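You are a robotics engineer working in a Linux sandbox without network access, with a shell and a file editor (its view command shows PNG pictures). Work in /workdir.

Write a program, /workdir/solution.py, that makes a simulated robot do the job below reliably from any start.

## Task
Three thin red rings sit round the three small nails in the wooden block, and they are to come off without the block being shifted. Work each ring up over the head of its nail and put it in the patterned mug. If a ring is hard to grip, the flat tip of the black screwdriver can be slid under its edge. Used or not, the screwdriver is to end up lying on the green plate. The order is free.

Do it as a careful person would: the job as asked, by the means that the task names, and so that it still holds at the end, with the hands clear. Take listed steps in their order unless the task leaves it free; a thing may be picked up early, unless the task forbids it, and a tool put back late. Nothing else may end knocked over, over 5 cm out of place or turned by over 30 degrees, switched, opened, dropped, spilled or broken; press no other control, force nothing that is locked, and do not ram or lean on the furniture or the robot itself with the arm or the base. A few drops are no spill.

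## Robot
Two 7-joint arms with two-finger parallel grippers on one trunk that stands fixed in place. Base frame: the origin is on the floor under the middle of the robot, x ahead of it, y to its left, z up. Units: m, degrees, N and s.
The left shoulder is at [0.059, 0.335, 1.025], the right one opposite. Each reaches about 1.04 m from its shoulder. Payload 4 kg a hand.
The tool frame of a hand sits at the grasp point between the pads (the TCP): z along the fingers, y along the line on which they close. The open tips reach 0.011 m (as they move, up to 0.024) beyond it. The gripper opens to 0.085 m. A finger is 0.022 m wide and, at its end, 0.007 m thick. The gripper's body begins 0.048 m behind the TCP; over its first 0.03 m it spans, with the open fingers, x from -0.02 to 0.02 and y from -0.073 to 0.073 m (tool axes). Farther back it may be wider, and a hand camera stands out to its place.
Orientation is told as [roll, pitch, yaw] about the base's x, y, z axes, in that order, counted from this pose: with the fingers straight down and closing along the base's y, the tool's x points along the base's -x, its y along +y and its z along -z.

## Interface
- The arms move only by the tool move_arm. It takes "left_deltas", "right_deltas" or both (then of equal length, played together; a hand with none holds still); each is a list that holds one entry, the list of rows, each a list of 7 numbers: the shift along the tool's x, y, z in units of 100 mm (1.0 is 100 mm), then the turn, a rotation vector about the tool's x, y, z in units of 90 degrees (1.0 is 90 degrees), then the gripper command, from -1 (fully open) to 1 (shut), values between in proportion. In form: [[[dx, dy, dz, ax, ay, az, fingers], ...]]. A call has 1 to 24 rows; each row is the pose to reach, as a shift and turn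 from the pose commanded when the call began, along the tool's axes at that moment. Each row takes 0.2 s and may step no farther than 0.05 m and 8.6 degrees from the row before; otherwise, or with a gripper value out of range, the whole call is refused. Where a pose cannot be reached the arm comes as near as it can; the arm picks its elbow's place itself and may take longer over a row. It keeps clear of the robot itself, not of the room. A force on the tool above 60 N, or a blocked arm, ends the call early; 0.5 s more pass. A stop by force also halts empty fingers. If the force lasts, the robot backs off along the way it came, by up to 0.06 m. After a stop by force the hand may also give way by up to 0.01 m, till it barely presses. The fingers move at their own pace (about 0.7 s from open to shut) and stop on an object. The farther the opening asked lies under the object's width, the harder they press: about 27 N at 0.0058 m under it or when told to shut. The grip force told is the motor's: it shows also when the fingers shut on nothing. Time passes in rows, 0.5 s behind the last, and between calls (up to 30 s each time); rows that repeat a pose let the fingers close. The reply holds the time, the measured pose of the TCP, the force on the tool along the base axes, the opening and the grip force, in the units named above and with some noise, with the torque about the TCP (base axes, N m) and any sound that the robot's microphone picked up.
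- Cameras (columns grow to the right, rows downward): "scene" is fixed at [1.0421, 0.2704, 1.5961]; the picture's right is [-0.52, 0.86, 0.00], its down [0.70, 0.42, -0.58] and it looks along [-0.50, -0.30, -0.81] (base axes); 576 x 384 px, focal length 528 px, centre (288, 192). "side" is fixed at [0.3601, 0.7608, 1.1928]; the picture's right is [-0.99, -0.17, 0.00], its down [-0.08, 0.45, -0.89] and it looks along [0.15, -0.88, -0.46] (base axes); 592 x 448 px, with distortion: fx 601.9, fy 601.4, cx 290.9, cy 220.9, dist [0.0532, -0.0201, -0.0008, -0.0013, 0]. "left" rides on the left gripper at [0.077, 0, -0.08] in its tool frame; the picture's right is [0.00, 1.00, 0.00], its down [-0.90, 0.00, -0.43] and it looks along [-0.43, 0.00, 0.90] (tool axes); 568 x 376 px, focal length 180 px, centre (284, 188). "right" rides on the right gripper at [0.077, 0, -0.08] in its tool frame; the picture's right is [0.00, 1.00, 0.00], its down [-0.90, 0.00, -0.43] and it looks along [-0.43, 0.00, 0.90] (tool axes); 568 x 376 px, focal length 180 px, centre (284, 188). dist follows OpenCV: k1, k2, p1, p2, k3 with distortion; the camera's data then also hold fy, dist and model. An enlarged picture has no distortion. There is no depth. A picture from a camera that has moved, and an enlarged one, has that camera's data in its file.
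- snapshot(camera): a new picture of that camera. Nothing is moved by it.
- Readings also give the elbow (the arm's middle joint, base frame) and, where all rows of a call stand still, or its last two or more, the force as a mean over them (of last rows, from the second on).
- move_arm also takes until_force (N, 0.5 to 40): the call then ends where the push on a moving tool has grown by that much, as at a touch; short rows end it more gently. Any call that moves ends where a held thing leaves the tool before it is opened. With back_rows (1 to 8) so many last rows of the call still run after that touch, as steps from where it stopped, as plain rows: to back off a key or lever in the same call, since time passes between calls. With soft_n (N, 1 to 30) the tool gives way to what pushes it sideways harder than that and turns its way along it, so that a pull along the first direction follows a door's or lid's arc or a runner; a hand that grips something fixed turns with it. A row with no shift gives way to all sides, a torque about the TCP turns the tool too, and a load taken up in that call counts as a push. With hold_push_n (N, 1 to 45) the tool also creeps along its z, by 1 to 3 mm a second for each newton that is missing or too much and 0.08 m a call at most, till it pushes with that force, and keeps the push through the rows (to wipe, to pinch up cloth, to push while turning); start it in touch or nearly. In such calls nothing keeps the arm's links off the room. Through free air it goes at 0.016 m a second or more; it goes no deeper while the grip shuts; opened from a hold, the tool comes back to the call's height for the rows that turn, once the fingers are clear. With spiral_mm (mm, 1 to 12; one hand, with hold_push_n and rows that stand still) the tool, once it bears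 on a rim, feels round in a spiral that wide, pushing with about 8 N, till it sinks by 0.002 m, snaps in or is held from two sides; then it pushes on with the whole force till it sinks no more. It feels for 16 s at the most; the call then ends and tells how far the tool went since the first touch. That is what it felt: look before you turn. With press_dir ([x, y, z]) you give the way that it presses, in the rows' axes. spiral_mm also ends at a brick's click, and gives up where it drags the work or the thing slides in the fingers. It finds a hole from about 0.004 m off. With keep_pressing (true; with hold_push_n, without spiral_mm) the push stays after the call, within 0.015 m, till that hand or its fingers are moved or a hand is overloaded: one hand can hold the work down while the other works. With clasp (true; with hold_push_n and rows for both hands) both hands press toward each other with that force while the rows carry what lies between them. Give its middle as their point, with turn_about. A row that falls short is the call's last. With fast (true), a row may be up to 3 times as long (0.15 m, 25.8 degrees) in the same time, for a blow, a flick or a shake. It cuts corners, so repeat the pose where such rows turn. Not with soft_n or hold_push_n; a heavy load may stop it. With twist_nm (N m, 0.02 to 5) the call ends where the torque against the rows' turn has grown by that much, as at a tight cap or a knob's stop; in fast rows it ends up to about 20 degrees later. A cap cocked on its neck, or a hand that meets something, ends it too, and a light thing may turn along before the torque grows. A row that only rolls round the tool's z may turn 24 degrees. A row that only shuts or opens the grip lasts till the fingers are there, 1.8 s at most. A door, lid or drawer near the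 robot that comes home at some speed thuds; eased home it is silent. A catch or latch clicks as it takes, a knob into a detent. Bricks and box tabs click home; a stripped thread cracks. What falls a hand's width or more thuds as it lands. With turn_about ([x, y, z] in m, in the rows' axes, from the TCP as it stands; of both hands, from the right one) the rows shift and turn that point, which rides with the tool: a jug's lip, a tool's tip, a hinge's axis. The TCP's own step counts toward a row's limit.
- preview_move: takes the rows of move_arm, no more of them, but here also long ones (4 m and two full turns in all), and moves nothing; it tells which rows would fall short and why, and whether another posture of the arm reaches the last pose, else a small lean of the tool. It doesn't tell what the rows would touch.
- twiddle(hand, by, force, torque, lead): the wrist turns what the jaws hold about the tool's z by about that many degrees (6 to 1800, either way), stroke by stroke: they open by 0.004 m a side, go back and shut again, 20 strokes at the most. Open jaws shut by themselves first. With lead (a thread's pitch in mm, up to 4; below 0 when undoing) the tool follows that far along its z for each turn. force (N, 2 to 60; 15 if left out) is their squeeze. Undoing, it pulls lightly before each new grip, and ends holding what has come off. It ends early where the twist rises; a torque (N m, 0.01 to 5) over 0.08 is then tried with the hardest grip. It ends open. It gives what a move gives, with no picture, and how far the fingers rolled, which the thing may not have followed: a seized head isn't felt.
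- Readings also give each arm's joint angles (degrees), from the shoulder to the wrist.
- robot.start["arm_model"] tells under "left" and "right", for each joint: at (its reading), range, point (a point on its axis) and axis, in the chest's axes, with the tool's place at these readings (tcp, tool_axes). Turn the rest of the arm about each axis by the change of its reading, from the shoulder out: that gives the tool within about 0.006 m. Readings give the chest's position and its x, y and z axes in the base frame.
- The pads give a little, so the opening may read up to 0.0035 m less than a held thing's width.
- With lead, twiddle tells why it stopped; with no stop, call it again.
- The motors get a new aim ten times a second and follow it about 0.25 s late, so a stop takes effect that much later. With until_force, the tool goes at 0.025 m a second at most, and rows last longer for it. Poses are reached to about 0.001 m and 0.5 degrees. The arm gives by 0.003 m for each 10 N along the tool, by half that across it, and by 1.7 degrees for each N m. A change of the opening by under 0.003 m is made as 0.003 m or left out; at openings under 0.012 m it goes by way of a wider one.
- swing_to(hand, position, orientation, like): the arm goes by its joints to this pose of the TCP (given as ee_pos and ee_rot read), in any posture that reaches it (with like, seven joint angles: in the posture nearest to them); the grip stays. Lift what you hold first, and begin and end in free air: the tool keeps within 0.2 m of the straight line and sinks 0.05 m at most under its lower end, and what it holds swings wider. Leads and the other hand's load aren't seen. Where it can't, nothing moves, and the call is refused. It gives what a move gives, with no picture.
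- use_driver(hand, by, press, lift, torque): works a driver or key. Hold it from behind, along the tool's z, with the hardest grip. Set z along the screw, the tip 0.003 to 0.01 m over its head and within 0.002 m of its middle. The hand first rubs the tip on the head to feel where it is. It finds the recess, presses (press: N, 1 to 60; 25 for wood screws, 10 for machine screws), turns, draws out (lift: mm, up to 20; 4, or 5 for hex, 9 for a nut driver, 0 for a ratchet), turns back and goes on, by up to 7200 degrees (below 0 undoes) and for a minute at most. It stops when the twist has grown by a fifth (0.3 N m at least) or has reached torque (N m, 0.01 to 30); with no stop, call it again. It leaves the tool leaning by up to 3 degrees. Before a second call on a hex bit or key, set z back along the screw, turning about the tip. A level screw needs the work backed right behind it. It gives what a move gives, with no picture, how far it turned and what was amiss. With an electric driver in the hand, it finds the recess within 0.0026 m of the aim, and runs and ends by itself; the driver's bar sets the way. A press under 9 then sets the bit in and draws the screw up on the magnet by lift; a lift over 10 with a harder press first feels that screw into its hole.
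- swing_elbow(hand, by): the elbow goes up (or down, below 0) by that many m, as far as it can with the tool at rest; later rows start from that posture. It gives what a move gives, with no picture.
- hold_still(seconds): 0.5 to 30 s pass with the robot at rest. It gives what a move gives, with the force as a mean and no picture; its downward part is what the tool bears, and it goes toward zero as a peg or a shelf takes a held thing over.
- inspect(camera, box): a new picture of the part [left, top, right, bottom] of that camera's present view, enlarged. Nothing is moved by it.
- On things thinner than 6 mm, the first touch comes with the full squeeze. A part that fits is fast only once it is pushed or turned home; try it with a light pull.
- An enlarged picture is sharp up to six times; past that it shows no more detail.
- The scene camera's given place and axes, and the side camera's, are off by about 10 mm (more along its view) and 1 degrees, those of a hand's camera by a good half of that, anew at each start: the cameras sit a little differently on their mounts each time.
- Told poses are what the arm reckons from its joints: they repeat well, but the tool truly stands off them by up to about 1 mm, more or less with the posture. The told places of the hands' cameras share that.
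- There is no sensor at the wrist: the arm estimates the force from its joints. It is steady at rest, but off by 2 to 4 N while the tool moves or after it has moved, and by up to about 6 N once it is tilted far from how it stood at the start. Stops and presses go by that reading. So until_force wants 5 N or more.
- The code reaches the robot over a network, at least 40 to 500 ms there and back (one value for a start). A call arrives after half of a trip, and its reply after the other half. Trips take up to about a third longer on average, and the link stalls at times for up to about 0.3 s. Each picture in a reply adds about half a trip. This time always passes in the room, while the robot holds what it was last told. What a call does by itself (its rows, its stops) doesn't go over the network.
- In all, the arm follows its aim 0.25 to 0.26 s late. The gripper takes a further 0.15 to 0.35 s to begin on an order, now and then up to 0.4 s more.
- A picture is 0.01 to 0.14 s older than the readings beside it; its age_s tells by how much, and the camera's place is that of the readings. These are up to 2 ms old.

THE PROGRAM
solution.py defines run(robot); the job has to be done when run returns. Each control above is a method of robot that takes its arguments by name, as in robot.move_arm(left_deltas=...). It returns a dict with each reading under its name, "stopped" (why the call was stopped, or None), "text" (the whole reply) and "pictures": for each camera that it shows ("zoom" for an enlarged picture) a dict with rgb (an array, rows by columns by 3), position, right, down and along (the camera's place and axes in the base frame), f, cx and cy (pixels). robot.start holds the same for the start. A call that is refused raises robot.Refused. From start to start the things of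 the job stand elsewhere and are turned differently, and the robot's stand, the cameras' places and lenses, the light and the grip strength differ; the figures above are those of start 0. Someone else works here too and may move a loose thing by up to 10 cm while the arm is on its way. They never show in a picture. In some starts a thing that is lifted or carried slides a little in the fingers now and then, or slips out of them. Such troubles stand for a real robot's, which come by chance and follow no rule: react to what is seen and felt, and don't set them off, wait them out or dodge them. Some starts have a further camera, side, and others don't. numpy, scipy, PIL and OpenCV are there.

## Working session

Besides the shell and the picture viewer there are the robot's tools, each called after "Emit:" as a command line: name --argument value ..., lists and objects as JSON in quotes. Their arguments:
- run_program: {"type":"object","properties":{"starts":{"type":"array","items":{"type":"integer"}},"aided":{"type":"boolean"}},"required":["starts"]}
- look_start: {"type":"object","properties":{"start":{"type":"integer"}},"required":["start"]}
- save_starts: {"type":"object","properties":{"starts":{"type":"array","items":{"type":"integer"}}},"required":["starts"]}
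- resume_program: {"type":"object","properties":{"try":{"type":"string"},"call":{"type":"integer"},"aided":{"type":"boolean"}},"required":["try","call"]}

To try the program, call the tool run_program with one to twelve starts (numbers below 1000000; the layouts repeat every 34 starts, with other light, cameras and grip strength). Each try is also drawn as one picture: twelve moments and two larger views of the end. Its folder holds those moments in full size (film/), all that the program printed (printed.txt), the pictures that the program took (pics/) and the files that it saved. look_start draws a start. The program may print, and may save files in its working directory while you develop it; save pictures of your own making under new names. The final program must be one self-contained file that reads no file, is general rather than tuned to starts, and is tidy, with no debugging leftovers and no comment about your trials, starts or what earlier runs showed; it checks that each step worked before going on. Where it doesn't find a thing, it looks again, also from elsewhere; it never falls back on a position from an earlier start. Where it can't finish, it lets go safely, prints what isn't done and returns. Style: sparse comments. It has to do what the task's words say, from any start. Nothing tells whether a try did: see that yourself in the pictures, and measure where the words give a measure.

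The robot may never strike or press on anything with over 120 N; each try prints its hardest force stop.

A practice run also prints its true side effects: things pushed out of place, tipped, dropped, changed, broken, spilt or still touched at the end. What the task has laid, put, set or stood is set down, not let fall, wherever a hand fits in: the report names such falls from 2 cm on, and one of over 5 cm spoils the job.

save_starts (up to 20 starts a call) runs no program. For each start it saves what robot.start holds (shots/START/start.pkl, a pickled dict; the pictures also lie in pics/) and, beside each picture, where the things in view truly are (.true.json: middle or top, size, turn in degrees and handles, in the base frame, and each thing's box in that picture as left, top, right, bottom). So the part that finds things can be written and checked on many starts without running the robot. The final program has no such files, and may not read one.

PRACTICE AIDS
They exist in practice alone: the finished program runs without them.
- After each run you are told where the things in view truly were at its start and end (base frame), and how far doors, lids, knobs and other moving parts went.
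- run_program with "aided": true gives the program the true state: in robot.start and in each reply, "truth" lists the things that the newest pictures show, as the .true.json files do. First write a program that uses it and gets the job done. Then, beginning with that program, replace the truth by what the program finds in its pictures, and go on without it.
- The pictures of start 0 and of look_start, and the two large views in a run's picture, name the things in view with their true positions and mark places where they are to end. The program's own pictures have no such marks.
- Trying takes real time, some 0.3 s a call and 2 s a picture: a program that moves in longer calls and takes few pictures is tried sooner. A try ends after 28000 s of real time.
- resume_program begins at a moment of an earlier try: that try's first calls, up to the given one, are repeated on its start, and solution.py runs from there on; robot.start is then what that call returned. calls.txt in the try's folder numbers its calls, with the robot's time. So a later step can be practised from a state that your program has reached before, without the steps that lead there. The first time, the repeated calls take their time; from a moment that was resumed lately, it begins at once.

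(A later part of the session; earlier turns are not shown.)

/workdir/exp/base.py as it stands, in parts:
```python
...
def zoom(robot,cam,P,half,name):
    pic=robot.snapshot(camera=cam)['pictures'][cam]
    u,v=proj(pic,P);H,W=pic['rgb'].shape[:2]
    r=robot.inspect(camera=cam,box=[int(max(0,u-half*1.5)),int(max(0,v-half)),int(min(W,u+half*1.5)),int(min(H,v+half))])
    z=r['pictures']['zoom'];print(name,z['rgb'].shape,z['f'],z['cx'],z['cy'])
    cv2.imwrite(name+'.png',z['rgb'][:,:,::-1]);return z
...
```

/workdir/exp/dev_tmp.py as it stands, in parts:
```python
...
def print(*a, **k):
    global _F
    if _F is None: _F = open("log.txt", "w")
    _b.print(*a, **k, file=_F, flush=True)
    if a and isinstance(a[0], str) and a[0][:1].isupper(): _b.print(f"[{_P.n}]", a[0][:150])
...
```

View /workdir/runs/041_start2058/film.png

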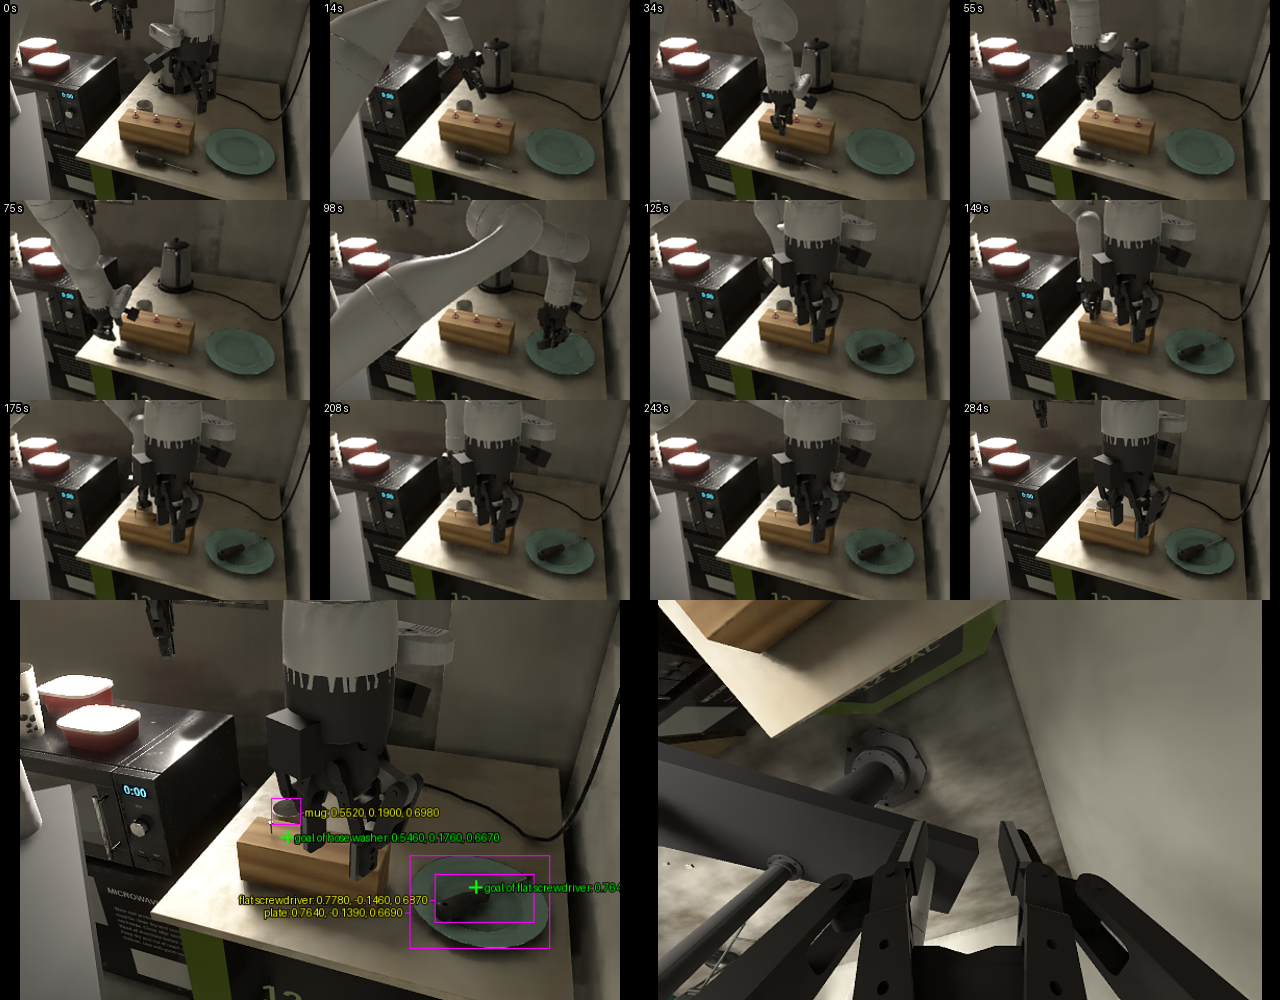

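Emit:
run_program --starts '[2063,2064,2065,2066,2067,2068,2069,2070,2071,2072,2073,2074]'

```text
start 2063: the program ran to its end; ended at 220 s after 174 calls; force stops 0; side effects: none; picture: runs/042_start2063/film.png
truly, at the start (base frame, m): hose washer middle [0.481, 0.099, 0.749], turned -135.0 degrees; mug middle [0.696, 0.071, 0.698], turned -179.0 degrees; hose washer middle [0.537, 0.043, 0.749], turned -135.0 degrees; hose washer middle [0.594, -0.014, 0.749], turned -90.0 degrees; flat screwdriver middle [0.509, -0.085, 0.673], turned -45.0 degrees; plate middle [0.764, -0.141, 0.669], turned -135.0 degrees; first nail middle [0.481, 0.099, 0.761], slid to 0.0 (shut 0.0, open 0.022); second nail middle [0.537, 0.043, 0.761], slid to 0.0 (shut 0.0, open 0.022); kettle lid middle [0.799, 0.381, 0.873], turned to -0.0 degrees (shut 0.0, open 82.0); third nail middle [0.594, -0.014, 0.761], slid to 0.0 (shut 0.0, open 0.022); kettle switch middle [0.689, 0.375, 0.696], turned to 0.0 degrees (shut 0.0, open 14.0); blocking with nails middle [0.537, 0.043, 0.702], turned -135.0 degrees; kettle middle [0.786, 0.356, 0.772], turned -115.0 degrees
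truly, at the end (base frame, m): hose washer middle [0.711, 0.073, 0.673], turned -130.0 degrees; mug middle [0.696, 0.073, 0.698], turned 179.0 degrees; hose washer middle [0.713, 0.073, 0.669], turned -124.0 degrees; hose washer middle [0.713, 0.073, 0.666], turned -81.0 degrees; flat screwdriver middle [0.778, -0.142, 0.687], turned 2.0 degrees; plate middle [0.764, -0.142, 0.669], turned -135.0 degrees; first nail middle [0.481, 0.099, 0.761], slid to -0.0 (shut 0.0, open 0.022); second nail middle [0.537, 0.043, 0.761], slid to 0.0 (shut 0.0, open 0.022); kettle lid middle [0.798, 0.381, 0.873], turned to -0.0 degrees (shut 0.0, open 82.0)
truly, parts that move: first nail slides from 0 (shut) to 22 (open) mm: 0 at the start, 0 to 0 on the way, -0 at the end; second nail slides from 0 (shut) to 22 (open) mm: 0 at the start, 0 to 0 on the way, 0 at the end; kettle lid turns from 0 (shut) to 82 (open) degrees: -0 at the start, -0 to -0 on the way, -0 at the end; third nail slides from 0 (shut) to 22 (open) mm: 0 at the start, 0 to 0 on the way, 0 at the end; kettle switch turns from 0 (shut) to 14 (open) degrees: 0 at the start, 0 to 0 on the way, 0 at the end; microwave time dial turns from 0 (shut) to 330 (open) degrees: -0 at the start, -0 to -0 on the way, -0 at the end

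start 2064: the program ran to its end; ended at 211 s after 166 calls; force stops 0; side effects: none; picture: runs/042_start2064/film.png
truly, at the start (base frame, m): hose washer middle [0.552, 0.099, 0.749], turned -135.0 degrees; mug middle [0.744, 0.051, 0.698], turned -35.0 degrees; hose washer middle [0.608, 0.043, 0.749], turned -135.0 degrees; hose washer middle [0.665, -0.014, 0.749], turned -90.0 degrees; flat screwdriver middle [0.522, -0.073, 0.673], turned -45.0 degrees; plate middle [0.826, -0.216, 0.669], turned -141.0 degrees; first nail middle [0.552, 0.099, 0.761], slid to 0.0 (shut 0.0, open 0.022); second nail middle [0.608, 0.043, 0.761], slid to 0.0 (shut 0.0, open 0.022); blocking with nails middle [0.608, 0.043, 0.702], turned -135.0 degrees; third nail middle [0.665, -0.014, 0.761], slid to 0.0 (shut 0.0, open 0.022); kettle lid middle [0.869, 0.381, 0.873], turned to -0.0 degrees (shut 0.0, open 82.0); kettle switch middle [0.759, 0.375, 0.696], turned to 0.0 degrees (shut 0.0, open 14.0)
truly, at the end (base frame, m): hose washer middle [0.732, 0.059, 0.673], turned -127.0 degrees; mug middle [0.742, 0.051, 0.698], turned -38.0 degrees; hose washer middle [0.733, 0.06, 0.669], turned -127.0 degrees; hose washer middle [0.733, 0.061, 0.666], turned -107.0 degrees; flat screwdriver middle [0.831, -0.205, 0.687], turned 76.0 degrees; plate middle [0.826, -0.216, 0.669], turned -142.0 degrees; first nail middle [0.551, 0.099, 0.761], slid to -0.0 (shut 0.0, open 0.022)
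truly, parts that move: first nail slides from 0 (shut) to 22 (open) mm: 0 at the start, 0 to 0 on the way, -0 at the end; second nail slides from 0 (shut) to 22 (open) mm: 0 at the start, 0 to 0 on the way, -0 at the end; third nail slides from 0 (shut) to 22 (open) mm: 0 at the start, 0 to 0 on the way, 0 at the end; kettle lid turns from 0 (shut) to 82 (open) degrees: -0 at the start, -0 to -0 on the way, -0 at the end; kettle switch turns from 0 (shut) to 14 (open) degrees: 0 at the start, 0 to 0 on the way, 0 at the end; microwave time dial turns from 0 (shut) to 330 (open) degrees: -0 at the start, -0 to -0 on the way, -0 at the end

start 2065: the program ran to its end; ended at 217 s after 165 calls; force stops 0; side effects: none; picture: runs/042_start2065/film.png
truly, at the start (base frame, m): hose washer middle [0.481, 0.028, 0.749], turned -135.0 degrees; mug middle [0.515, 0.232, 0.698], turned 59.0 degrees; hose washer middle [0.537, -0.028, 0.749], turned -135.0 degrees; hose washer middle [0.594, -0.085, 0.749], turned -90.0 degrees; flat screwdriver middle [0.464, -0.134, 0.673], turned -51.0 degrees; plate middle [0.812, -0.208, 0.669], turned 50.0 degrees; first nail middle [0.481, 0.028, 0.761], slid to 0.0 (shut 0.0, open 0.022); second nail middle [0.537, -0.028, 0.761], slid to 0.0 (shut 0.0, open 0.022); third nail middle [0.594, -0.085, 0.761], slid to 0.0 (shut 0.0, open 0.022); blocking with nails middle [0.537, -0.028, 0.702], turned -135.0 degrees; kettle lid middle [0.799, 0.31, 0.873], turned to -0.0 degrees (shut 0.0, open 82.0); kettle switch middle [0.689, 0.304, 0.696], turned to 0.0 degrees (shut 0.0, open 14.0); kettle middle [0.786, 0.285, 0.772], turned -115.0 degrees; plywood board middle [0.764, 0.057, 0.649], turned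 -135.0 degrees; kettle base middle [0.8, 0.313, 0.669], turned -115.0 degrees
truly, at the end (base frame, m): hose washer middle [0.506, 0.217, 0.666], turned -144.0 degrees; mug middle [0.516, 0.233, 0.698], turned 59.0 degrees; hose washer middle [0.506, 0.223, 0.669], turned -112.0 degrees; hose washer middle [0.508, 0.221, 0.673], turned -70.0 degrees; flat screwdriver middle [0.818, -0.211, 0.688], turned -1.0 degrees; plate middle [0.813, -0.207, 0.669], turned 50.0 degrees; takeout box middle [0.254, 0.622, 0.76], turned -45.0 degrees; first nail middle [0.48, 0.029, 0.761], slid to -0.0 (shut 0.0, open 0.022); third nail middle [0.594, -0.084, 0.761], slid to 0.0 (shut 0.0, open 0.022); second nail middle [0.537, -0.028, 0.761], slid to 0.0 (shut 0.0, open 0.022); kettle lid middle [0.799, 0.31, 0.873], turned to -0.0 degrees (shut 0.0, open 82.0)
truly, parts that move: first nail slides from 0 (shut) to 22 (open) mm: 0 at the start, 0 to 0 on the way, -0 at the end; second nail slides from 0 (shut) to 22 (open) mm: 0 at the start, 0 to 0 on the way, 0 at the end; third nail slides from 0 (shut) to 22 (open) mm: 0 at the start, 0 to 0 on the way, 0 at the end; kettle lid turns from 0 (shut) to 82 (open) degrees: -0 at the start, -0 to -0 on the way, -0 at the end; kettle switch turns from 0 (shut) to 14 (open) degrees: 0 at the start, 0 to 0 on the way, 0 at the end; microwave time dial turns from 0 (shut) to 330 (open) degrees: -0 at the start, -0 to -0 on the way, -0 at the end

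start 2066: the program ran to its end; ended at 234 s after 167 calls; force stops 0; side effects: none; picture: runs/042_start2066/film.png
truly, at the start (base frame, m): hose washer middle [0.445, 0.134, 0.749], turned -135.0 degrees; mug middle [0.477, 0.343, 0.698], turned 23.0 degrees; hose washer middle [0.502, 0.078, 0.749], turned -135.0 degrees; hose washer middle [0.559, 0.021, 0.749], turned -90.0 degrees; flat screwdriver middle [0.398, 0.042, 0.673], turned -38.0 degrees; plate middle [0.737, -0.168, 0.669], turned 55.0 degrees; kettle lid middle [0.763, 0.416, 0.873], turned to -0.0 degrees (shut 0.0, open 82.0); third nail middle [0.559, 0.021, 0.761], slid to 0.0 (shut 0.0, open 0.022); kettle switch middle [0.653, 0.41, 0.696], turned to 0.0 degrees (shut 0.0, open 14.0); second nail middle [0.502, 0.078, 0.761], slid to 0.0 (shut 0.0, open 0.022); kettle middle [0.751, 0.391, 0.772], turned -115.0 degrees; first nail middle [0.445, 0.134, 0.761], slid to 0.0 (shut 0.0, open 0.022); blocking with nails middle [0.502, 0.078, 0.702], turned -135.0 degrees; kettle base middle [0.764, 0.42, 0.669], turned -115.0 degrees; plywood board middle [0.728, 0.163, 0.649], turned -135.0 degrees
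truly, at the end (base frame, m): hose washer middle [0.463, 0.337, 0.666], turned -153.0 degrees; mug middle [0.477, 0.343, 0.698], turned 23.0 degrees; hose washer middle [0.463, 0.336, 0.669], turned -106.0 degrees; hose washer middle [0.463, 0.336, 0.673], turned -48.0 degrees; flat screwdriver middle [0.738, -0.173, 0.688], turned -46.0 degrees; plate middle [0.738, -0.168, 0.669], turned 55.0 degrees; first nail middle [0.446, 0.134, 0.761], slid to -0.0 (shut 0.0, open 0.022); second nail middle [0.502, 0.078, 0.761], slid to -0.0 (shut 0.0, open 0.022); kettle lid middle [0.763, 0.416, 0.873], turned to -0.0 degrees (shut 0.0, open 82.0); blocking with nails middle [0.502, 0.078, 0.702], turned -135.0 degrees; kettle switch middle [0.653, 0.41, 0.696], turned to 0.0 degrees (shut 0.0, open 14.0)
truly, parts that move: kettle lid turns from 0 (shut) to 82 (open) degrees: -0 at the start, -0 to -0 on the way, -0 at the end; third nail slides from 0 (shut) to 22 (open) mm: 0 at the start, 0 to 0 on the way, -0 at the end; kettle switch turns from 0 (shut) to 14 (open) degrees: 0 at the start, 0 to 0 on the way, 0 at the end; second nail slides from 0 (shut) to 22 (open) mm: 0 at the start, 0 to 0 on the way, -0 at the end; first nail slides from 0 (shut) to 22 (open) mm: 0 at the start, 0 to 0 on the way, -0 at the end; microwave time dial turns from 0 (shut) to 330 (open) degrees: -0 at the start, -0 to -0 on the way, -0 at the end; microwave start button slides from 0 (shut) to 2 (open) mm: -0 at the start, -0 to -0 on the way, -0 at the end

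start 2067: the program ran to its end; ended at 280 s after 213 calls; force stops 0; side effects: none; picture: runs/042_start2067/film.png
truly, at the start (base frame, m): hose washer middle [0.481, 0.17, 0.749], turned -135.0 degrees; mug middle [0.522, 0.356, 0.698], turned 68.0 degrees; hose washer middle [0.537, 0.113, 0.749], turned -135.0 degrees; hose washer middle [0.594, 0.057, 0.749], turned -90.0 degrees; flat screwdriver middle [0.457, -0.001, 0.673], turned -44.0 degrees; plate middle [0.788, -0.059, 0.669], turned 126.0 degrees; first nail middle [0.481, 0.17, 0.761], slid to 0.0 (shut 0.0, open 0.022); kettle lid middle [0.798, 0.451, 0.873], turned to -0.0 degrees (shut 0.0, open 82.0); second nail middle [0.537, 0.113, 0.761], slid to 0.0 (shut 0.0, open 0.022); third nail middle [0.594, 0.057, 0.761], slid to 0.0 (shut 0.0, open 0.022); kettle switch middle [0.689, 0.445, 0.696], turned to 0.0 degrees (shut 0.0, open 14.0); blocking with nails middle [0.537, 0.113, 0.702], turned -135.0 degrees; kettle middle [0.786, 0.426, 0.772], turned -115.0 degrees; kettle base middle [0.799, 0.455, 0.669], turned -115.0 degrees; plywood board middle [0.764, 0.198, 0.649], turned -135.0 degrees
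truly, at the end (base frame, m): hose washer middle [0.516, 0.343, 0.666], turned -151.0 degrees; mug middle [0.522, 0.357, 0.698], turned 67.0 degrees; hose washer middle [0.516, 0.343, 0.669], turned -112.0 degrees; hose washer middle [0.517, 0.344, 0.673], turned -76.0 degrees; flat screwdriver middle [0.79, -0.045, 0.687], turned 91.0 degrees; plate middle [0.788, -0.058, 0.669], turned 126.0 degrees; first nail middle [0.481, 0.17, 0.761], slid to 0.0 (shut 0.0, open 0.022); second nail middle [0.537, 0.113, 0.761], slid to 0.0 (shut 0.0, open 0.022); blocking with nails middle [0.537, 0.113, 0.702], turned -135.0 degrees; third nail middle [0.594, 0.057, 0.761], slid to -0.0 (shut 0.0, open 0.022)
truly, parts that move: first nail slides from 0 (shut) to 22 (open) mm: 0 at the start, 0 to 0 on the way, 0 at the end; kettle lid turns from 0 (shut) to 82 (open) degrees: -0 at the start, -0 to -0 on the way, -0 at the end; second nail slides from 0 (shut) to 22 (open) mm: 0 at the start, 0 to 0 on the way, 0 at the end; third nail slides from 0 (shut) to 22 (open) mm: 0 at the start, 0 to 0 on the way, -0 at the end; kettle switch turns from 0 (shut) to 14 (open) degrees: 0 at the start, 0 to 0 on the way, 0 at the end; microwave time dial turns from 0 (shut) to 330 (open) degrees: -0 at the start, -0 to -0 on the way, -0 at the end
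Setback: the left arm stopped: stopped in row 11 (left hand): the held thing left the tool; the commanded pose is now the measured one.
Not sure: a ring slipped and was not found again. It may have fallen into the mug.

start 2068: the program ran to its end; ended at 226 s after 163 calls; force stops 0; side effects: none; picture: runs/042_start2068/film.png
truly, at the start (base frame, m): hose washer middle [0.481, 0.099, 0.749], turned -135.0 degrees; mug middle [0.678, 0.128, 0.698], turned -82.0 degrees; hose washer middle [0.537, 0.043, 0.749], turned -135.0 degrees; hose washer middle [0.594, -0.014, 0.749], turned -90.0 degrees; flat screwdriver middle [0.509, -0.085, 0.673], turned -45.0 degrees; plate middle [0.764, -0.141, 0.669], turned -135.0 degrees; first nail middle [0.481, 0.099, 0.761], slid to 0.0 (shut 0.0, open 0.022); third nail middle [0.594, -0.014, 0.761], slid to 0.0 (shut 0.0, open 0.022); second nail middle [0.537, 0.043, 0.761], slid to 0.0 (shut 0.0, open 0.022); blocking with nails middle [0.537, 0.043, 0.702], turned -135.0 degrees; kettle lid middle [0.799, 0.381, 0.873], turned to -0.0 degrees (shut 0.0, open 82.0); kettle switch middle [0.689, 0.375, 0.696], turned to 0.0 degrees (shut 0.0, open 14.0); kettle middle [0.786, 0.356, 0.772], turned -115.0 degrees; plywood board middle [0.764, 0.127, 0.649], turned -135.0 degrees
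truly, at the end (base frame, m): hose washer middle [0.676, 0.143, 0.673], turned -123.0 degrees; mug middle [0.679, 0.128, 0.698], turned -82.0 degrees; hose washer middle [0.676, 0.144, 0.666], turned -137.0 degrees; hose washer middle [0.677, 0.144, 0.669], turned -79.0 degrees; flat screwdriver middle [0.779, -0.143, 0.687], turned 1.0 degrees; plate middle [0.765, -0.141, 0.669], turned -135.0 degrees; first nail middle [0.481, 0.099, 0.761], slid to -0.0 (shut 0.0, open 0.022); second nail middle [0.537, 0.043, 0.761], slid to -0.0 (shut 0.0, open 0.022); kettle lid middle [0.798, 0.381, 0.873], turned to -0.0 degrees (shut 0.0, open 82.0)
truly, parts that move: first nail slides from 0 (shut) to 22 (open) mm: 0 at the start, 0 to 0 on the way, -0 at the end; third nail slides from 0 (shut) to 22 (open) mm: 0 at the start, 0 to 0 on the way, 0 at the end; second nail slides from 0 (shut) to 22 (open) mm: 0 at the start, 0 to 0 on the way, -0 at the end; kettle lid turns from 0 (shut) to 82 (open) degrees: -0 at the start, -0 to -0 on the way, -0 at the end; kettle switch turns from 0 (shut) to 14 (open) degrees: 0 at the start, 0 to 0 on the way, 0 at the end; microwave time dial turns from 0 (shut) to 330 (open) degrees: -0 at the start, -0 to -0 on the way, -0 at the end

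start 2069: the program ran to its end; ended at 359 s after 234 calls; force stops 0; side effects: none; picture: runs/042_start2069/film.png
truly, at the start (base frame, m): hose washer middle [0.481, 0.028, 0.749], turned -135.0 degrees; mug middle [0.538, 0.239, 0.698], turned -25.0 degrees; hose washer middle [0.537, -0.028, 0.749], turned -135.0 degrees; hose washer middle [0.594, -0.085, 0.749], turned -90.0 degrees; flat screwdriver middle [0.509, -0.155, 0.673], turned -45.0 degrees; plate middle [0.764, -0.212, 0.669], turned -135.0 degrees; first nail middle [0.481, 0.028, 0.761], slid to 0.0 (shut 0.0, open 0.022); second nail middle [0.537, -0.028, 0.761], slid to 0.0 (shut 0.0, open 0.022); third nail middle [0.594, -0.085, 0.761], slid to 0.0 (shut 0.0, open 0.022); blocking with nails middle [0.537, -0.028, 0.702], turned -135.0 degrees; kettle lid middle [0.799, 0.31, 0.873], turned to -0.0 degrees (shut 0.0, open 82.0); kettle switch middle [0.689, 0.304, 0.696], turned to 0.0 degrees (shut 0.0, open 14.0); kettle middle [0.786, 0.285, 0.772], turned -115.0 degrees; plywood board middle [0.764, 0.057, 0.649], turned -135.0 degrees; kettle base middle [0.8, 0.313, 0.669], turned -115.0 degrees
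truly, at the end (base frame, m): hose washer middle [0.519, 0.238, 0.666], turned -152.0 degrees; mug middle [0.538, 0.24, 0.698], turned -26.0 degrees; hose washer middle [0.526, 0.249, 0.668], turned -101.0 degrees; hose washer middle [0.525, 0.245, 0.673], turned 11.0 degrees; flat screwdriver middle [0.78, -0.213, 0.687], turned 0.0 degrees; plate middle [0.764, -0.212, 0.669], turned -135.0 degrees; takeout box middle [0.254, 0.622, 0.76], turned -45.0 degrees; first nail middle [0.481, 0.028, 0.761], slid to 0.0 (shut 0.0, open 0.022); third nail middle [0.594, -0.085, 0.761], slid to 0.0 (shut 0.0, open 0.022); kettle lid middle [0.798, 0.31, 0.873], turned to -0.0 degrees (shut 0.0, open 82.0); second nail middle [0.537, -0.028, 0.761], slid to 0.0 (shut 0.0, open 0.022)
truly, parts that move: first nail slides from 0 (shut) to 22 (open) mm: 0 at the start, 0 to 0 on the way, 0 at the end; second nail slides from 0 (shut) to 22 (open) mm: 0 at the start, 0 to 0 on the way, 0 at the end; third nail slides from 0 (shut) to 22 (open) mm: 0 at the start, 0 to 0 on the way, 0 at the end; kettle lid turns from 0 (shut) to 82 (open) degrees: -0 at the start, -0 to -0 on the way, -0 at the end; kettle switch turns from 0 (shut) to 14 (open) degrees: 0 at the start, 0 to 0 on the way, 0 at the end; microwave time dial turns from 0 (shut) to 330 (open) degrees: -0 at the start, -0 to -0 on the way, -0 at the end; microwave start button slides from 0 (shut) to 2 (open) mm: -0 at the start, -0 to -0 on the way, -0 at the end
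Setback: the handle is not between the fingers.
Setback: the left arm stopped: stopped in row 14 (left hand): the held thing left the tool; the commanded pose is now the measured one.

start 2070: the program ran to its end; ended at 231 s after 171 calls; force stops 0; side effects: none; picture: runs/042_start2070/film.png
truly, at the start (base frame, m): hose washer middle [0.481, 0.17, 0.749], turned -135.0 degrees; mug middle [0.68, 0.126, 0.698], turned -46.0 degrees; hose washer middle [0.537, 0.113, 0.749], turned -135.0 degrees; hose washer middle [0.594, 0.057, 0.749], turned -90.0 degrees; flat screwdriver middle [0.458, 0.017, 0.673], turned 143.0 degrees; plate middle [0.791, -0.133, 0.669], turned 136.0 degrees; first nail middle [0.481, 0.17, 0.761], slid to 0.0 (shut 0.0, open 0.022); second nail middle [0.537, 0.113, 0.761], slid to 0.0 (shut 0.0, open 0.022); third nail middle [0.594, 0.057, 0.761], slid to 0.0 (shut 0.0, open 0.022); blocking with nails middle [0.537, 0.113, 0.702], turned -135.0 degrees; kettle lid middle [0.798, 0.451, 0.873], turned to -0.0 degrees (shut 0.0, open 82.0); kettle switch middle [0.689, 0.445, 0.696], turned to 0.0 degrees (shut 0.0, open 14.0); kettle middle [0.786, 0.426, 0.772], turned -115.0 degrees
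truly, at the end (base frame, m): hose washer middle [0.67, 0.138, 0.673], turned -130.0 degrees; mug middle [0.68, 0.126, 0.698], turned -46.0 degrees; hose washer middle [0.67, 0.137, 0.669], turned -130.0 degrees; hose washer middle [0.669, 0.138, 0.666], turned -98.0 degrees; flat screwdriver middle [0.795, -0.13, 0.688], turned 60.0 degrees; plate middle [0.791, -0.133, 0.669], turned 135.0 degrees; first nail middle [0.481, 0.17, 0.761], slid to 0.0 (shut 0.0, open 0.022); second nail middle [0.537, 0.113, 0.761], slid to 0.0 (shut 0.0, open 0.022); blocking with nails middle [0.537, 0.113, 0.702], turned -135.0 degrees; third nail middle [0.594, 0.057, 0.761], slid to -0.0 (shut 0.0, open 0.022)
truly, parts that move: first nail slides from 0 (shut) to 22 (open) mm: 0 at the start, 0 to 0 on the way, 0 at the end; second nail slides from 0 (shut) to 22 (open) mm: 0 at the start, 0 to 0 on the way, 0 at the end; third nail slides from 0 (shut) to 22 (open) mm: 0 at the start, 0 to 0 on the way, -0 at the end; kettle lid turns from 0 (shut) to 82 (open) degrees: -0 at the start, -0 to -0 on the way, -0 at the end; kettle switch turns from 0 (shut) to 14 (open) degrees: 0 at the start, 0 to 0 on the way, 0 at the end; microwave time dial turns from 0 (shut) to 330 (open) degrees: -0 at the start, -0 to -0 on the way, -0 at the end

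start 2071: the program ran to its end; ended at 239 s after 164 calls; force stops 0; side effects: none; picture: runs/042_start2071/film.png
truly, at the start (base frame, m): hose washer middle [0.481, 0.17, 0.749], turned -135.0 degrees; mug middle [0.633, 0.172, 0.698], turned -63.0 degrees; hose washer middle [0.537, 0.113, 0.749], turned -135.0 degrees; hose washer middle [0.594, 0.057, 0.749], turned -90.0 degrees; flat screwdriver middle [0.464, 0.027, 0.673], turned -57.0 degrees; plate middle [0.763, -0.097, 0.669], turned 159.0 degrees; third nail middle [0.594, 0.057, 0.761], slid to 0.0 (shut 0.0, open 0.022); kettle lid middle [0.798, 0.451, 0.873], turned to -0.0 degrees (shut 0.0, open 82.0); second nail middle [0.537, 0.113, 0.761], slid to 0.0 (shut 0.0, open 0.022); first nail middle [0.481, 0.17, 0.761], slid to 0.0 (shut 0.0, open 0.022); blocking with nails middle [0.537, 0.113, 0.702], turned -135.0 degrees; kettle switch middle [0.689, 0.445, 0.696], turned to 0.0 degrees (shut 0.0, open 14.0); kettle middle [0.786, 0.426, 0.772], turned -115.0 degrees; kettle base middle [0.799, 0.455, 0.669], turned -115.0 degrees
truly, at the end (base frame, m): hose washer middle [0.627, 0.186, 0.672], turned -128.0 degrees; mug middle [0.634, 0.172, 0.698], turned -63.0 degrees; hose washer middle [0.627, 0.186, 0.666], turned -144.0 degrees; hose washer middle [0.627, 0.17, 0.668], turned -30.0 degrees; flat screwdriver middle [0.778, -0.1, 0.687], turned 1.0 degrees; plate middle [0.764, -0.097, 0.669], turned 160.0 degrees; first nail middle [0.481, 0.17, 0.761], slid to 0.0 (shut 0.0, open 0.022); second nail middle [0.537, 0.113, 0.761], slid to 0.0 (shut 0.0, open 0.022); blocking with nails middle [0.537, 0.113, 0.702], turned -135.0 degrees; third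 nail middle [0.594, 0.057, 0.761], slid to -0.0 (shut 0.0, open 0.022)
truly, parts that move: third nail slides from 0 (shut) to 22 (open) mm: 0 at the start, 0 to 0 on the way, -0 at the end; kettle lid turns from 0 (shut) to 82 (open) degrees: -0 at the start, -0 to -0 on the way, -0 at the end; second nail slides from 0 (shut) to 22 (open) mm: 0 at the start, 0 to 0 on the way, 0 at the end; first nail slides from 0 (shut) to 22 (open) mm: 0 at the start, 0 to 0 on the way, 0 at the end; kettle switch turns from 0 (shut) to 14 (open) degrees: 0 at the start, 0 to 0 on the way, 0 at the end; microwave time dial turns from 0 (shut) to 330 (open) degrees: -0 at the start, -0 to -0 on the way, -0 at the end

start 2072: the program ran to its end; ended at 212 s after 164 calls; force stops 0; side effects: none; picture: runs/042_start2072/film.png
truly, at the start (base frame, m): hose washer middle [0.516, 0.064, 0.749], turned -135.0 degrees; mug middle [0.718, 0.048, 0.698], turned 105.0 degrees; hose washer middle [0.573, 0.007, 0.749], turned -135.0 degrees; hose washer middle [0.629, -0.049, 0.749], turned -90.0 degrees; flat screwdriver middle [0.517, -0.104, 0.673], turned -31.0 degrees; plate middle [0.815, -0.201, 0.669], turned -36.0 degrees; first nail middle [0.516, 0.064, 0.761], slid to 0.0 (shut 0.0, open 0.022); second nail middle [0.573, 0.007, 0.761], slid to 0.0 (shut 0.0, open 0.022); third nail middle [0.629, -0.049, 0.761], slid to 0.0 (shut 0.0, open 0.022); blocking with nails middle [0.573, 0.007, 0.702], turned -135.0 degrees; kettle lid middle [0.834, 0.345, 0.873], turned to -0.0 degrees (shut 0.0, open 82.0); kettle switch middle [0.724, 0.339, 0.696], turned to 0.0 degrees (shut 0.0, open 14.0); kettle middle [0.822, 0.32, 0.772], turned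 -115.0 degrees
truly, at the end (base frame, m): hose washer middle [0.71, 0.024, 0.676], turned -114.0 degrees; mug middle [0.718, 0.048, 0.698], turned 105.0 degrees; hose washer middle [0.734, 0.043, 0.666], turned 42.0 degrees; hose washer middle [0.731, 0.026, 0.676], turned -24.0 degrees; flat screwdriver middle [0.822, -0.188, 0.687], turned 75.0 degrees; plate middle [0.815, -0.201, 0.669], turned -36.0 degrees; first nail middle [0.516, 0.064, 0.761], slid to -0.0 (shut 0.0, open 0.022); takeout box middle [0.29, 0.658, 0.76], turned -45.0 degrees
truly, parts that move: first nail slides from 0 (shut) to 22 (open) mm: 0 at the start, 0 to 0 on the way, -0 at the end; second nail slides from 0 (shut) to 22 (open) mm: 0 at the start, 0 to 0 on the way, 0 at the end; third nail slides from 0 (shut) to 22 (open) mm: 0 at the start, 0 to 0 on the way, -0 at the end; kettle lid turns from 0 (shut) to 82 (open) degrees: -0 at the start, -0 to -0 on the way, -0 at the end; kettle switch turns from 0 (shut) to 14 (open) degrees: 0 at the start, 0 to 0 on the way, 0 at the end; microwave time dial turns from 0 (shut) to 330 (open) degrees: -0 at the start, -0 to -0 on the way, -0 at the end

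start 2073: the program ran to its end; ended at 329 s after 220 calls; force stops 0; side effects: none; picture: runs/042_start2073/film.png
truly, at the start (base frame, m): hose washer middle [0.445, 0.134, 0.749], turned -135.0 degrees; mug middle [0.677, 0.128, 0.698], turned 14.0 degrees; hose washer middle [0.502, 0.078, 0.749], turned -135.0 degrees; hose washer middle [0.559, 0.021, 0.749], turned -90.0 degrees; flat screwdriver middle [0.46, -0.003, 0.673], turned 131.0 degrees; plate middle [0.716, -0.17, 0.669], turned -12.0 degrees; first nail middle [0.445, 0.134, 0.761], slid to 0.0 (shut 0.0, open 0.022); third nail middle [0.559, 0.021, 0.761], slid to 0.0 (shut 0.0, open 0.022); second nail middle [0.502, 0.078, 0.761], slid to 0.0 (shut 0.0, open 0.022); kettle lid middle [0.763, 0.416, 0.873], turned to -0.0 degrees (shut 0.0, open 82.0); blocking with nails middle [0.502, 0.078, 0.702], turned -135.0 degrees; kettle switch middle [0.653, 0.41, 0.696], turned to 0.0 degrees (shut 0.0, open 14.0); kettle middle [0.751, 0.391, 0.772], turned -115.0 degrees
truly, at the end (base frame, m): hose washer middle [0.661, 0.123, 0.673], turned -127.0 degrees; mug middle [0.676, 0.127, 0.698], turned 15.0 degrees; hose washer middle [0.66, 0.125, 0.669], turned -129.0 degrees; hose washer middle [0.661, 0.124, 0.666], turned -126.0 degrees; flat screwdriver middle [0.72, -0.156, 0.679], turned 76.0 degrees; plate middle [0.718, -0.169, 0.669], turned -12.0 degrees; first nail middle [0.445, 0.135, 0.761], slid to -0.0 (shut 0.0, open 0.022); second nail middle [0.502, 0.078, 0.761], slid to 0.0 (shut 0.0, open 0.022); kettle lid middle [0.763, 0.416, 0.873], turned to -0.0 degrees (shut 0.0, open 82.0); blocking with nails middle [0.502, 0.078, 0.702], turned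 -135.0 degrees; kettle switch middle [0.653, 0.41, 0.696], turned to 0.0 degrees (shut 0.0, open 14.0)
truly, parts that move: first nail slides from 0 (shut) to 22 (open) mm: 0 at the start, 0 to 0 on the way, -0 at the end; third nail slides from 0 (shut) to 22 (open) mm: 0 at the start, 0 to 0 on the way, 0 at the end; second nail slides from 0 (shut) to 22 (open) mm: 0 at the start, 0 to 0 on the way, 0 at the end; kettle lid turns from 0 (shut) to 82 (open) degrees: -0 at the start, -0 to -0 on the way, -0 at the end; kettle switch turns from 0 (shut) to 14 (open) degrees: 0 at the start, 0 to 0 on the way, 0 at the end; microwave time dial turns from 0 (shut) to 330 (open) degrees: -0 at the start, -0 to -0 on the way, -0 at the end
Setback: the screwdriver is no longer where it was.
Setback: the right arm stopped: stopped in row 8 (right hand): the held thing left the tool; the commanded pose is now the measured one.

start 2074: the program ran to its end; ended at 287 s after 180 calls; force stops 0; side effects: none; picture: runs/042_start2074/film.png
truly, at the start (base frame, m): hose washer middle [0.516, 0.134, 0.749], turned -135.0 degrees; mug middle [0.578, 0.236, 0.698], turned -143.0 degrees; hose washer middle [0.573, 0.078, 0.749], turned -135.0 degrees; hose washer middle [0.629, 0.021, 0.749], turned -90.0 degrees; flat screwdriver middle [0.476, 0.033, 0.673], turned -37.0 degrees; plate middle [0.765, -0.185, 0.669], turned 171.0 degrees; first nail middle [0.516, 0.134, 0.761], slid to 0.0 (shut 0.0, open 0.022); second nail middle [0.573, 0.078, 0.761], slid to 0.0 (shut 0.0, open 0.022); blocking with nails middle [0.573, 0.078, 0.702], turned -135.0 degrees; third nail middle [0.629, 0.021, 0.761], slid to 0.0 (shut 0.0, open 0.022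); kettle lid middle [0.834, 0.416, 0.873], turned to -0.0 degrees (shut 0.0, open 82.0); kettle switch middle [0.724, 0.41, 0.696], turned to 0.0 degrees (shut 0.0, open 14.0); kettle middle [0.822, 0.391, 0.772], turned -115.0 degrees
truly, at the end (base frame, m): hose washer middle [0.583, 0.243, 0.666], turned -174.0 degrees; mug middle [0.58, 0.238, 0.698], turned -144.0 degrees; hose washer middle [0.607, 0.252, 0.666], turned -130.0 degrees; hose washer middle [0.592, 0.247, 0.669], turned -71.0 degrees; flat screwdriver middle [0.78, -0.19, 0.687], turned -13.0 degrees; plate middle [0.766, -0.186, 0.669], turned 171.0 degrees; first nail middle [0.516, 0.135, 0.761], slid to -0.0 (shut 0.0, open 0.022); second nail middle [0.573, 0.078, 0.761], slid to -0.0 (shut 0.0, open 0.022)
truly, parts that move: first nail slides from 0 (shut) to 22 (open) mm: 0 at the start, 0 to 0 on the way, -0 at the end; second nail slides from 0 (shut) to 22 (open) mm: 0 at the start, 0 to 0 on the way, -0 at the end; third nail slides from 0 (shut) to 22 (open) mm: 0 at the start, 0 to 0 on the way, 0 at the end; kettle lid turns from 0 (shut) to 82 (open) degrees: -0 at the start, -0 to -0 on the way, -0 at the end; kettle switch turns from 0 (shut) to 14 (open) degrees: 0 at the start, 0 to 0 on the way, 0 at the end; microwave time dial turns from 0 (shut) to 330 (open) degrees: -0 at the start, -0 to -0 on the way, -0 at the end
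```

View /workdir/runs/042_start2073/film.png

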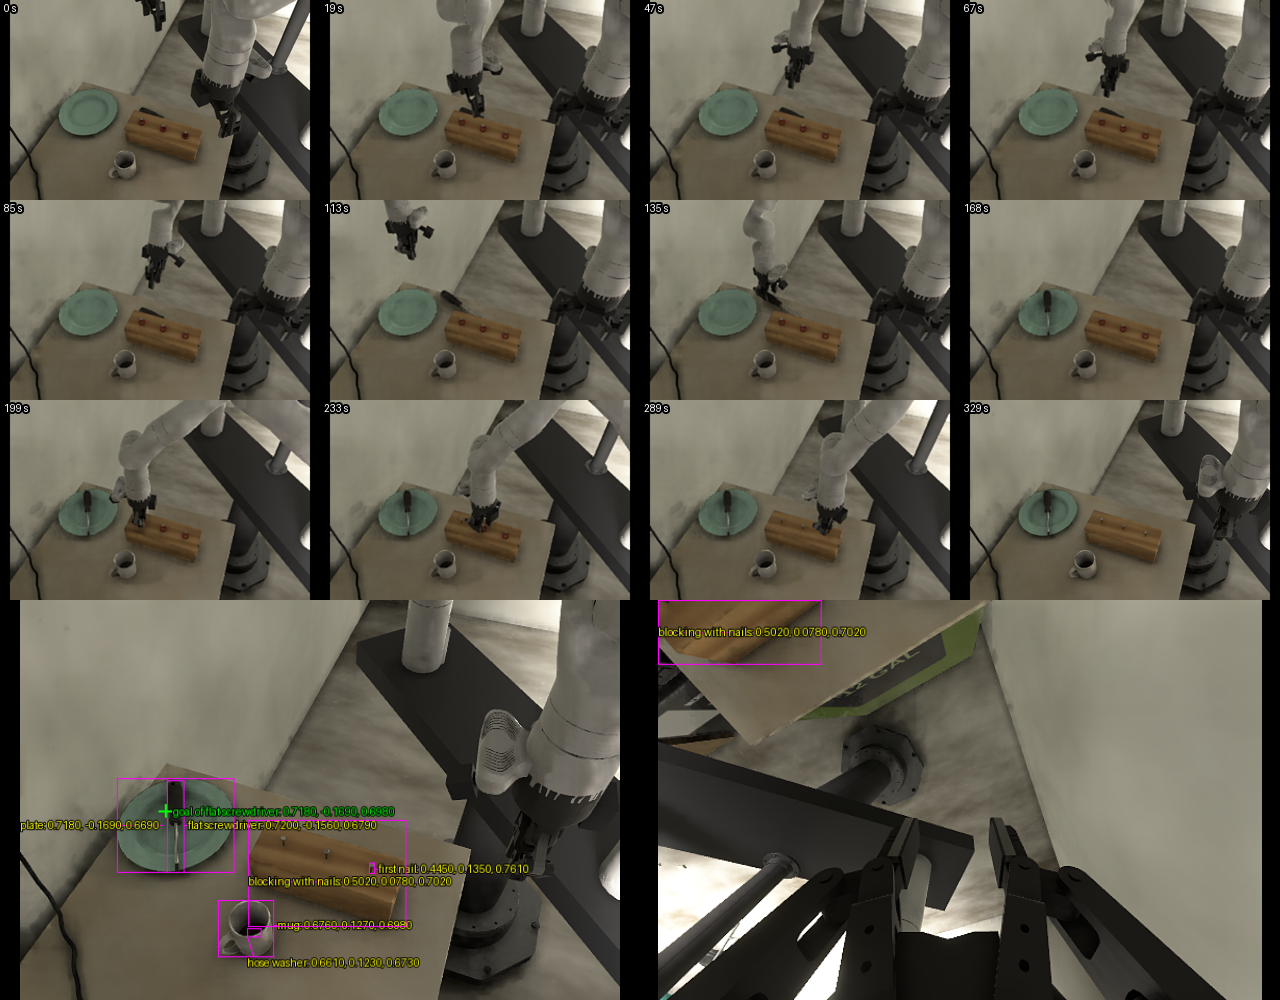

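```bash
cd /workdir && ls runs/042_start2073/pics | tr '\n' ' ' | cut -c1-1500; echo; ls runs/042_start2073/film; awk '{print $1,$2,$4}' runs/042_start2073/calls.txt | sed -n 40,125p | awk '{printf "%s:%s:%s ", $1,$2,substr($3,1,4)}'
```

```text
000_left.json 000_left.png 000_right.json 000_right.png 000_scene.json 000_scene.png 000_side.json 000_side.png 001_left.json 001_left.png 002_right.json 002_right.png 003_scene.json 003_scene.png 009_zoom.json 009_zoom.png 011_zoom.json 011_zoom.png 012_zoom.json 012_zoom.png 015_zoom.json 015_zoom.png 019_zoom.json 019_zoom.png 022_zoom.json 022_zoom.png 026_zoom.json 026_zoom.png 027_zoom.json 027_zoom.png 028_zoom.json 028_zoom.png 029_zoom.json 029_zoom.png 031_zoom.json 031_zoom.png 036_zoom.json 036_zoom.png 037_zoom.json 037_zoom.png 038_zoom.json 038_zoom.png 047_right.json 047_right.png 054_zoom.json 054_zoom.png 055_zoom.json 055_zoom.png 056_zoom.json 056_zoom.png 060_zoom.json 060_zoom.png 061_zoom.json 061_zoom.png 062_zoom.json 062_zoom.png 068_zoom.json 068_zoom.png 069_zoom.json 069_zoom.png 078_right.json 078_right.png 089_zoom.json 089_zoom.png 090_zoom.json 090_zoom.png 091_zoom.json 091_zoom.png 092_zoom.json 092_zoom.png 093_zoom.json 093_zoom.png 098_zoom.json 098_zoom.png 099_zoom.json 099_zoom.png 100_zoom.json 100_zoom.png 109_right.json 109_right.png 114_zoom.json 114_zoom.png 115_zoom.json 115_zoom.png 126_zoom.json 126_zoom.png 127_zoom.json 127_zoom.png 133_zoom.json 133_zoom.png 136_zoom.json 136_zoom.png 139_zoom.json 139_zoom.png 143_zoom.json 143_zoom.png 148_zoom.json 148_zoom.png 156_zoom.json 156_zoom.png 163_zoom.json 163_zoom.png 164_zoom.json 164_zoom.png 168_zoom.json 168_zoom.png 170_zoom.json 170_zoom.png 180_zoom.json 180_zoom.png 1

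00_0s.png
01_19s.png
02_47s.png
03_67s.png
04_85s.png
05_113s.png
06_135s.png
07_168s.png
08_199s.png
09_233s.png
10_289s.png
11_329s.png
40:63.9:move 41:64.2:prev 42:66.5:move 43:67.0:prev 44:68.8:move 45:69.1:insp 46:71.3:insp 47:71.9:insp 48:72.7:prev 49:75.0:move 50:75.3:insp 51:75.9:insp 52:76.5:insp 53:78.7:move 54:79.6:prev 55:85.0:move 56:85.3:insp 57:86.1:insp 58:88.9:prev 59:90.0:move 60:95.5:move 61:97.1:move 62:98.9:move 63:100.8:move 64:101.1:snap 65:103.2:move 66:104.5:prev 67:107.0:move 68:108.8:move 69:109.2:prev 70:111.0:move 71:111.4:prev 72:113.0:move 73:113.2:insp 74:114.1:insp 75:117.9:insp 76:118.5:insp 77:119.2:insp 78:121.7:move 79:122.1:prev 80:123.9:move 81:124.2:insp 82:125.1:insp 83:125.9:insp 84:128.4:prev 85:129.4:move 86:134.8:move 87:136.5:move 88:138.3:move 89:140.7:move 90:141.1:snap 91:143.2:move 92:144.1:prev 93:147.5:move 94:147.9:insp 95:148.4:insp 96:149.6:prev 97:151.8:move 98:155.0:move 99:156.8:move 100:157.0:prev 101:159.3:move 102:159.8:prev 103:162.3:move 104:162.6:insp 105:164.5:insp 106:165.2:prev 107:167.7:move 108:168.3:prev 109:170.8:move 110:171.1:insp 111:171.9:prev 112:173.3:move 113:173.7:insp 114:174.3:prev 115:176.9:move 116:177.2:insp 117:178.1:prev 118:181.4:move 119:181.8:insp 120:185.2:move 121:185.8:prev 122:187.4:move 123:187.8:insp 124:188.3:prev 125:189.3:move 
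```

```bash
cd /workdir && python - <<'E'
import glob
from PIL import Image
def pick(run,names): return [Image.open(f'runs/{run}/pics/{n}').convert('RGB') for n in names]
fs=sorted(f.split('/')[-1] for f in glob.glob('runs/042_start2073/pics/*zoom.png'))
print(fs[-4:])
ims=pick('042_start2073',['126_zoom.png','127_zoom.png']+fs[-2:])
g=Image.open('runs/042_start2073/film/11_329s.png').convert('RGB'); print(g.size)
w,h=g.size; ims.append(g.crop((int(w*.13),int(h*.38),int(w*.38),int(h*.72))).resize((600,545),Image.LANCZOS))
ims=[i.resize((int(i.width*420/i.height),420)) for i in ims]
W=Image.new('RGB',(1500,840)); x=y=0
for i in ims:
    if x+i.width>1500: x=0;y+=420
    W.paste(i,(x,y)); x+=i.width
W.save('v/chk.png')
E
```

```text
['244_zoom.png', '245_zoom.png', '252_zoom.png', '253_zoom.png']
(640, 400)
```

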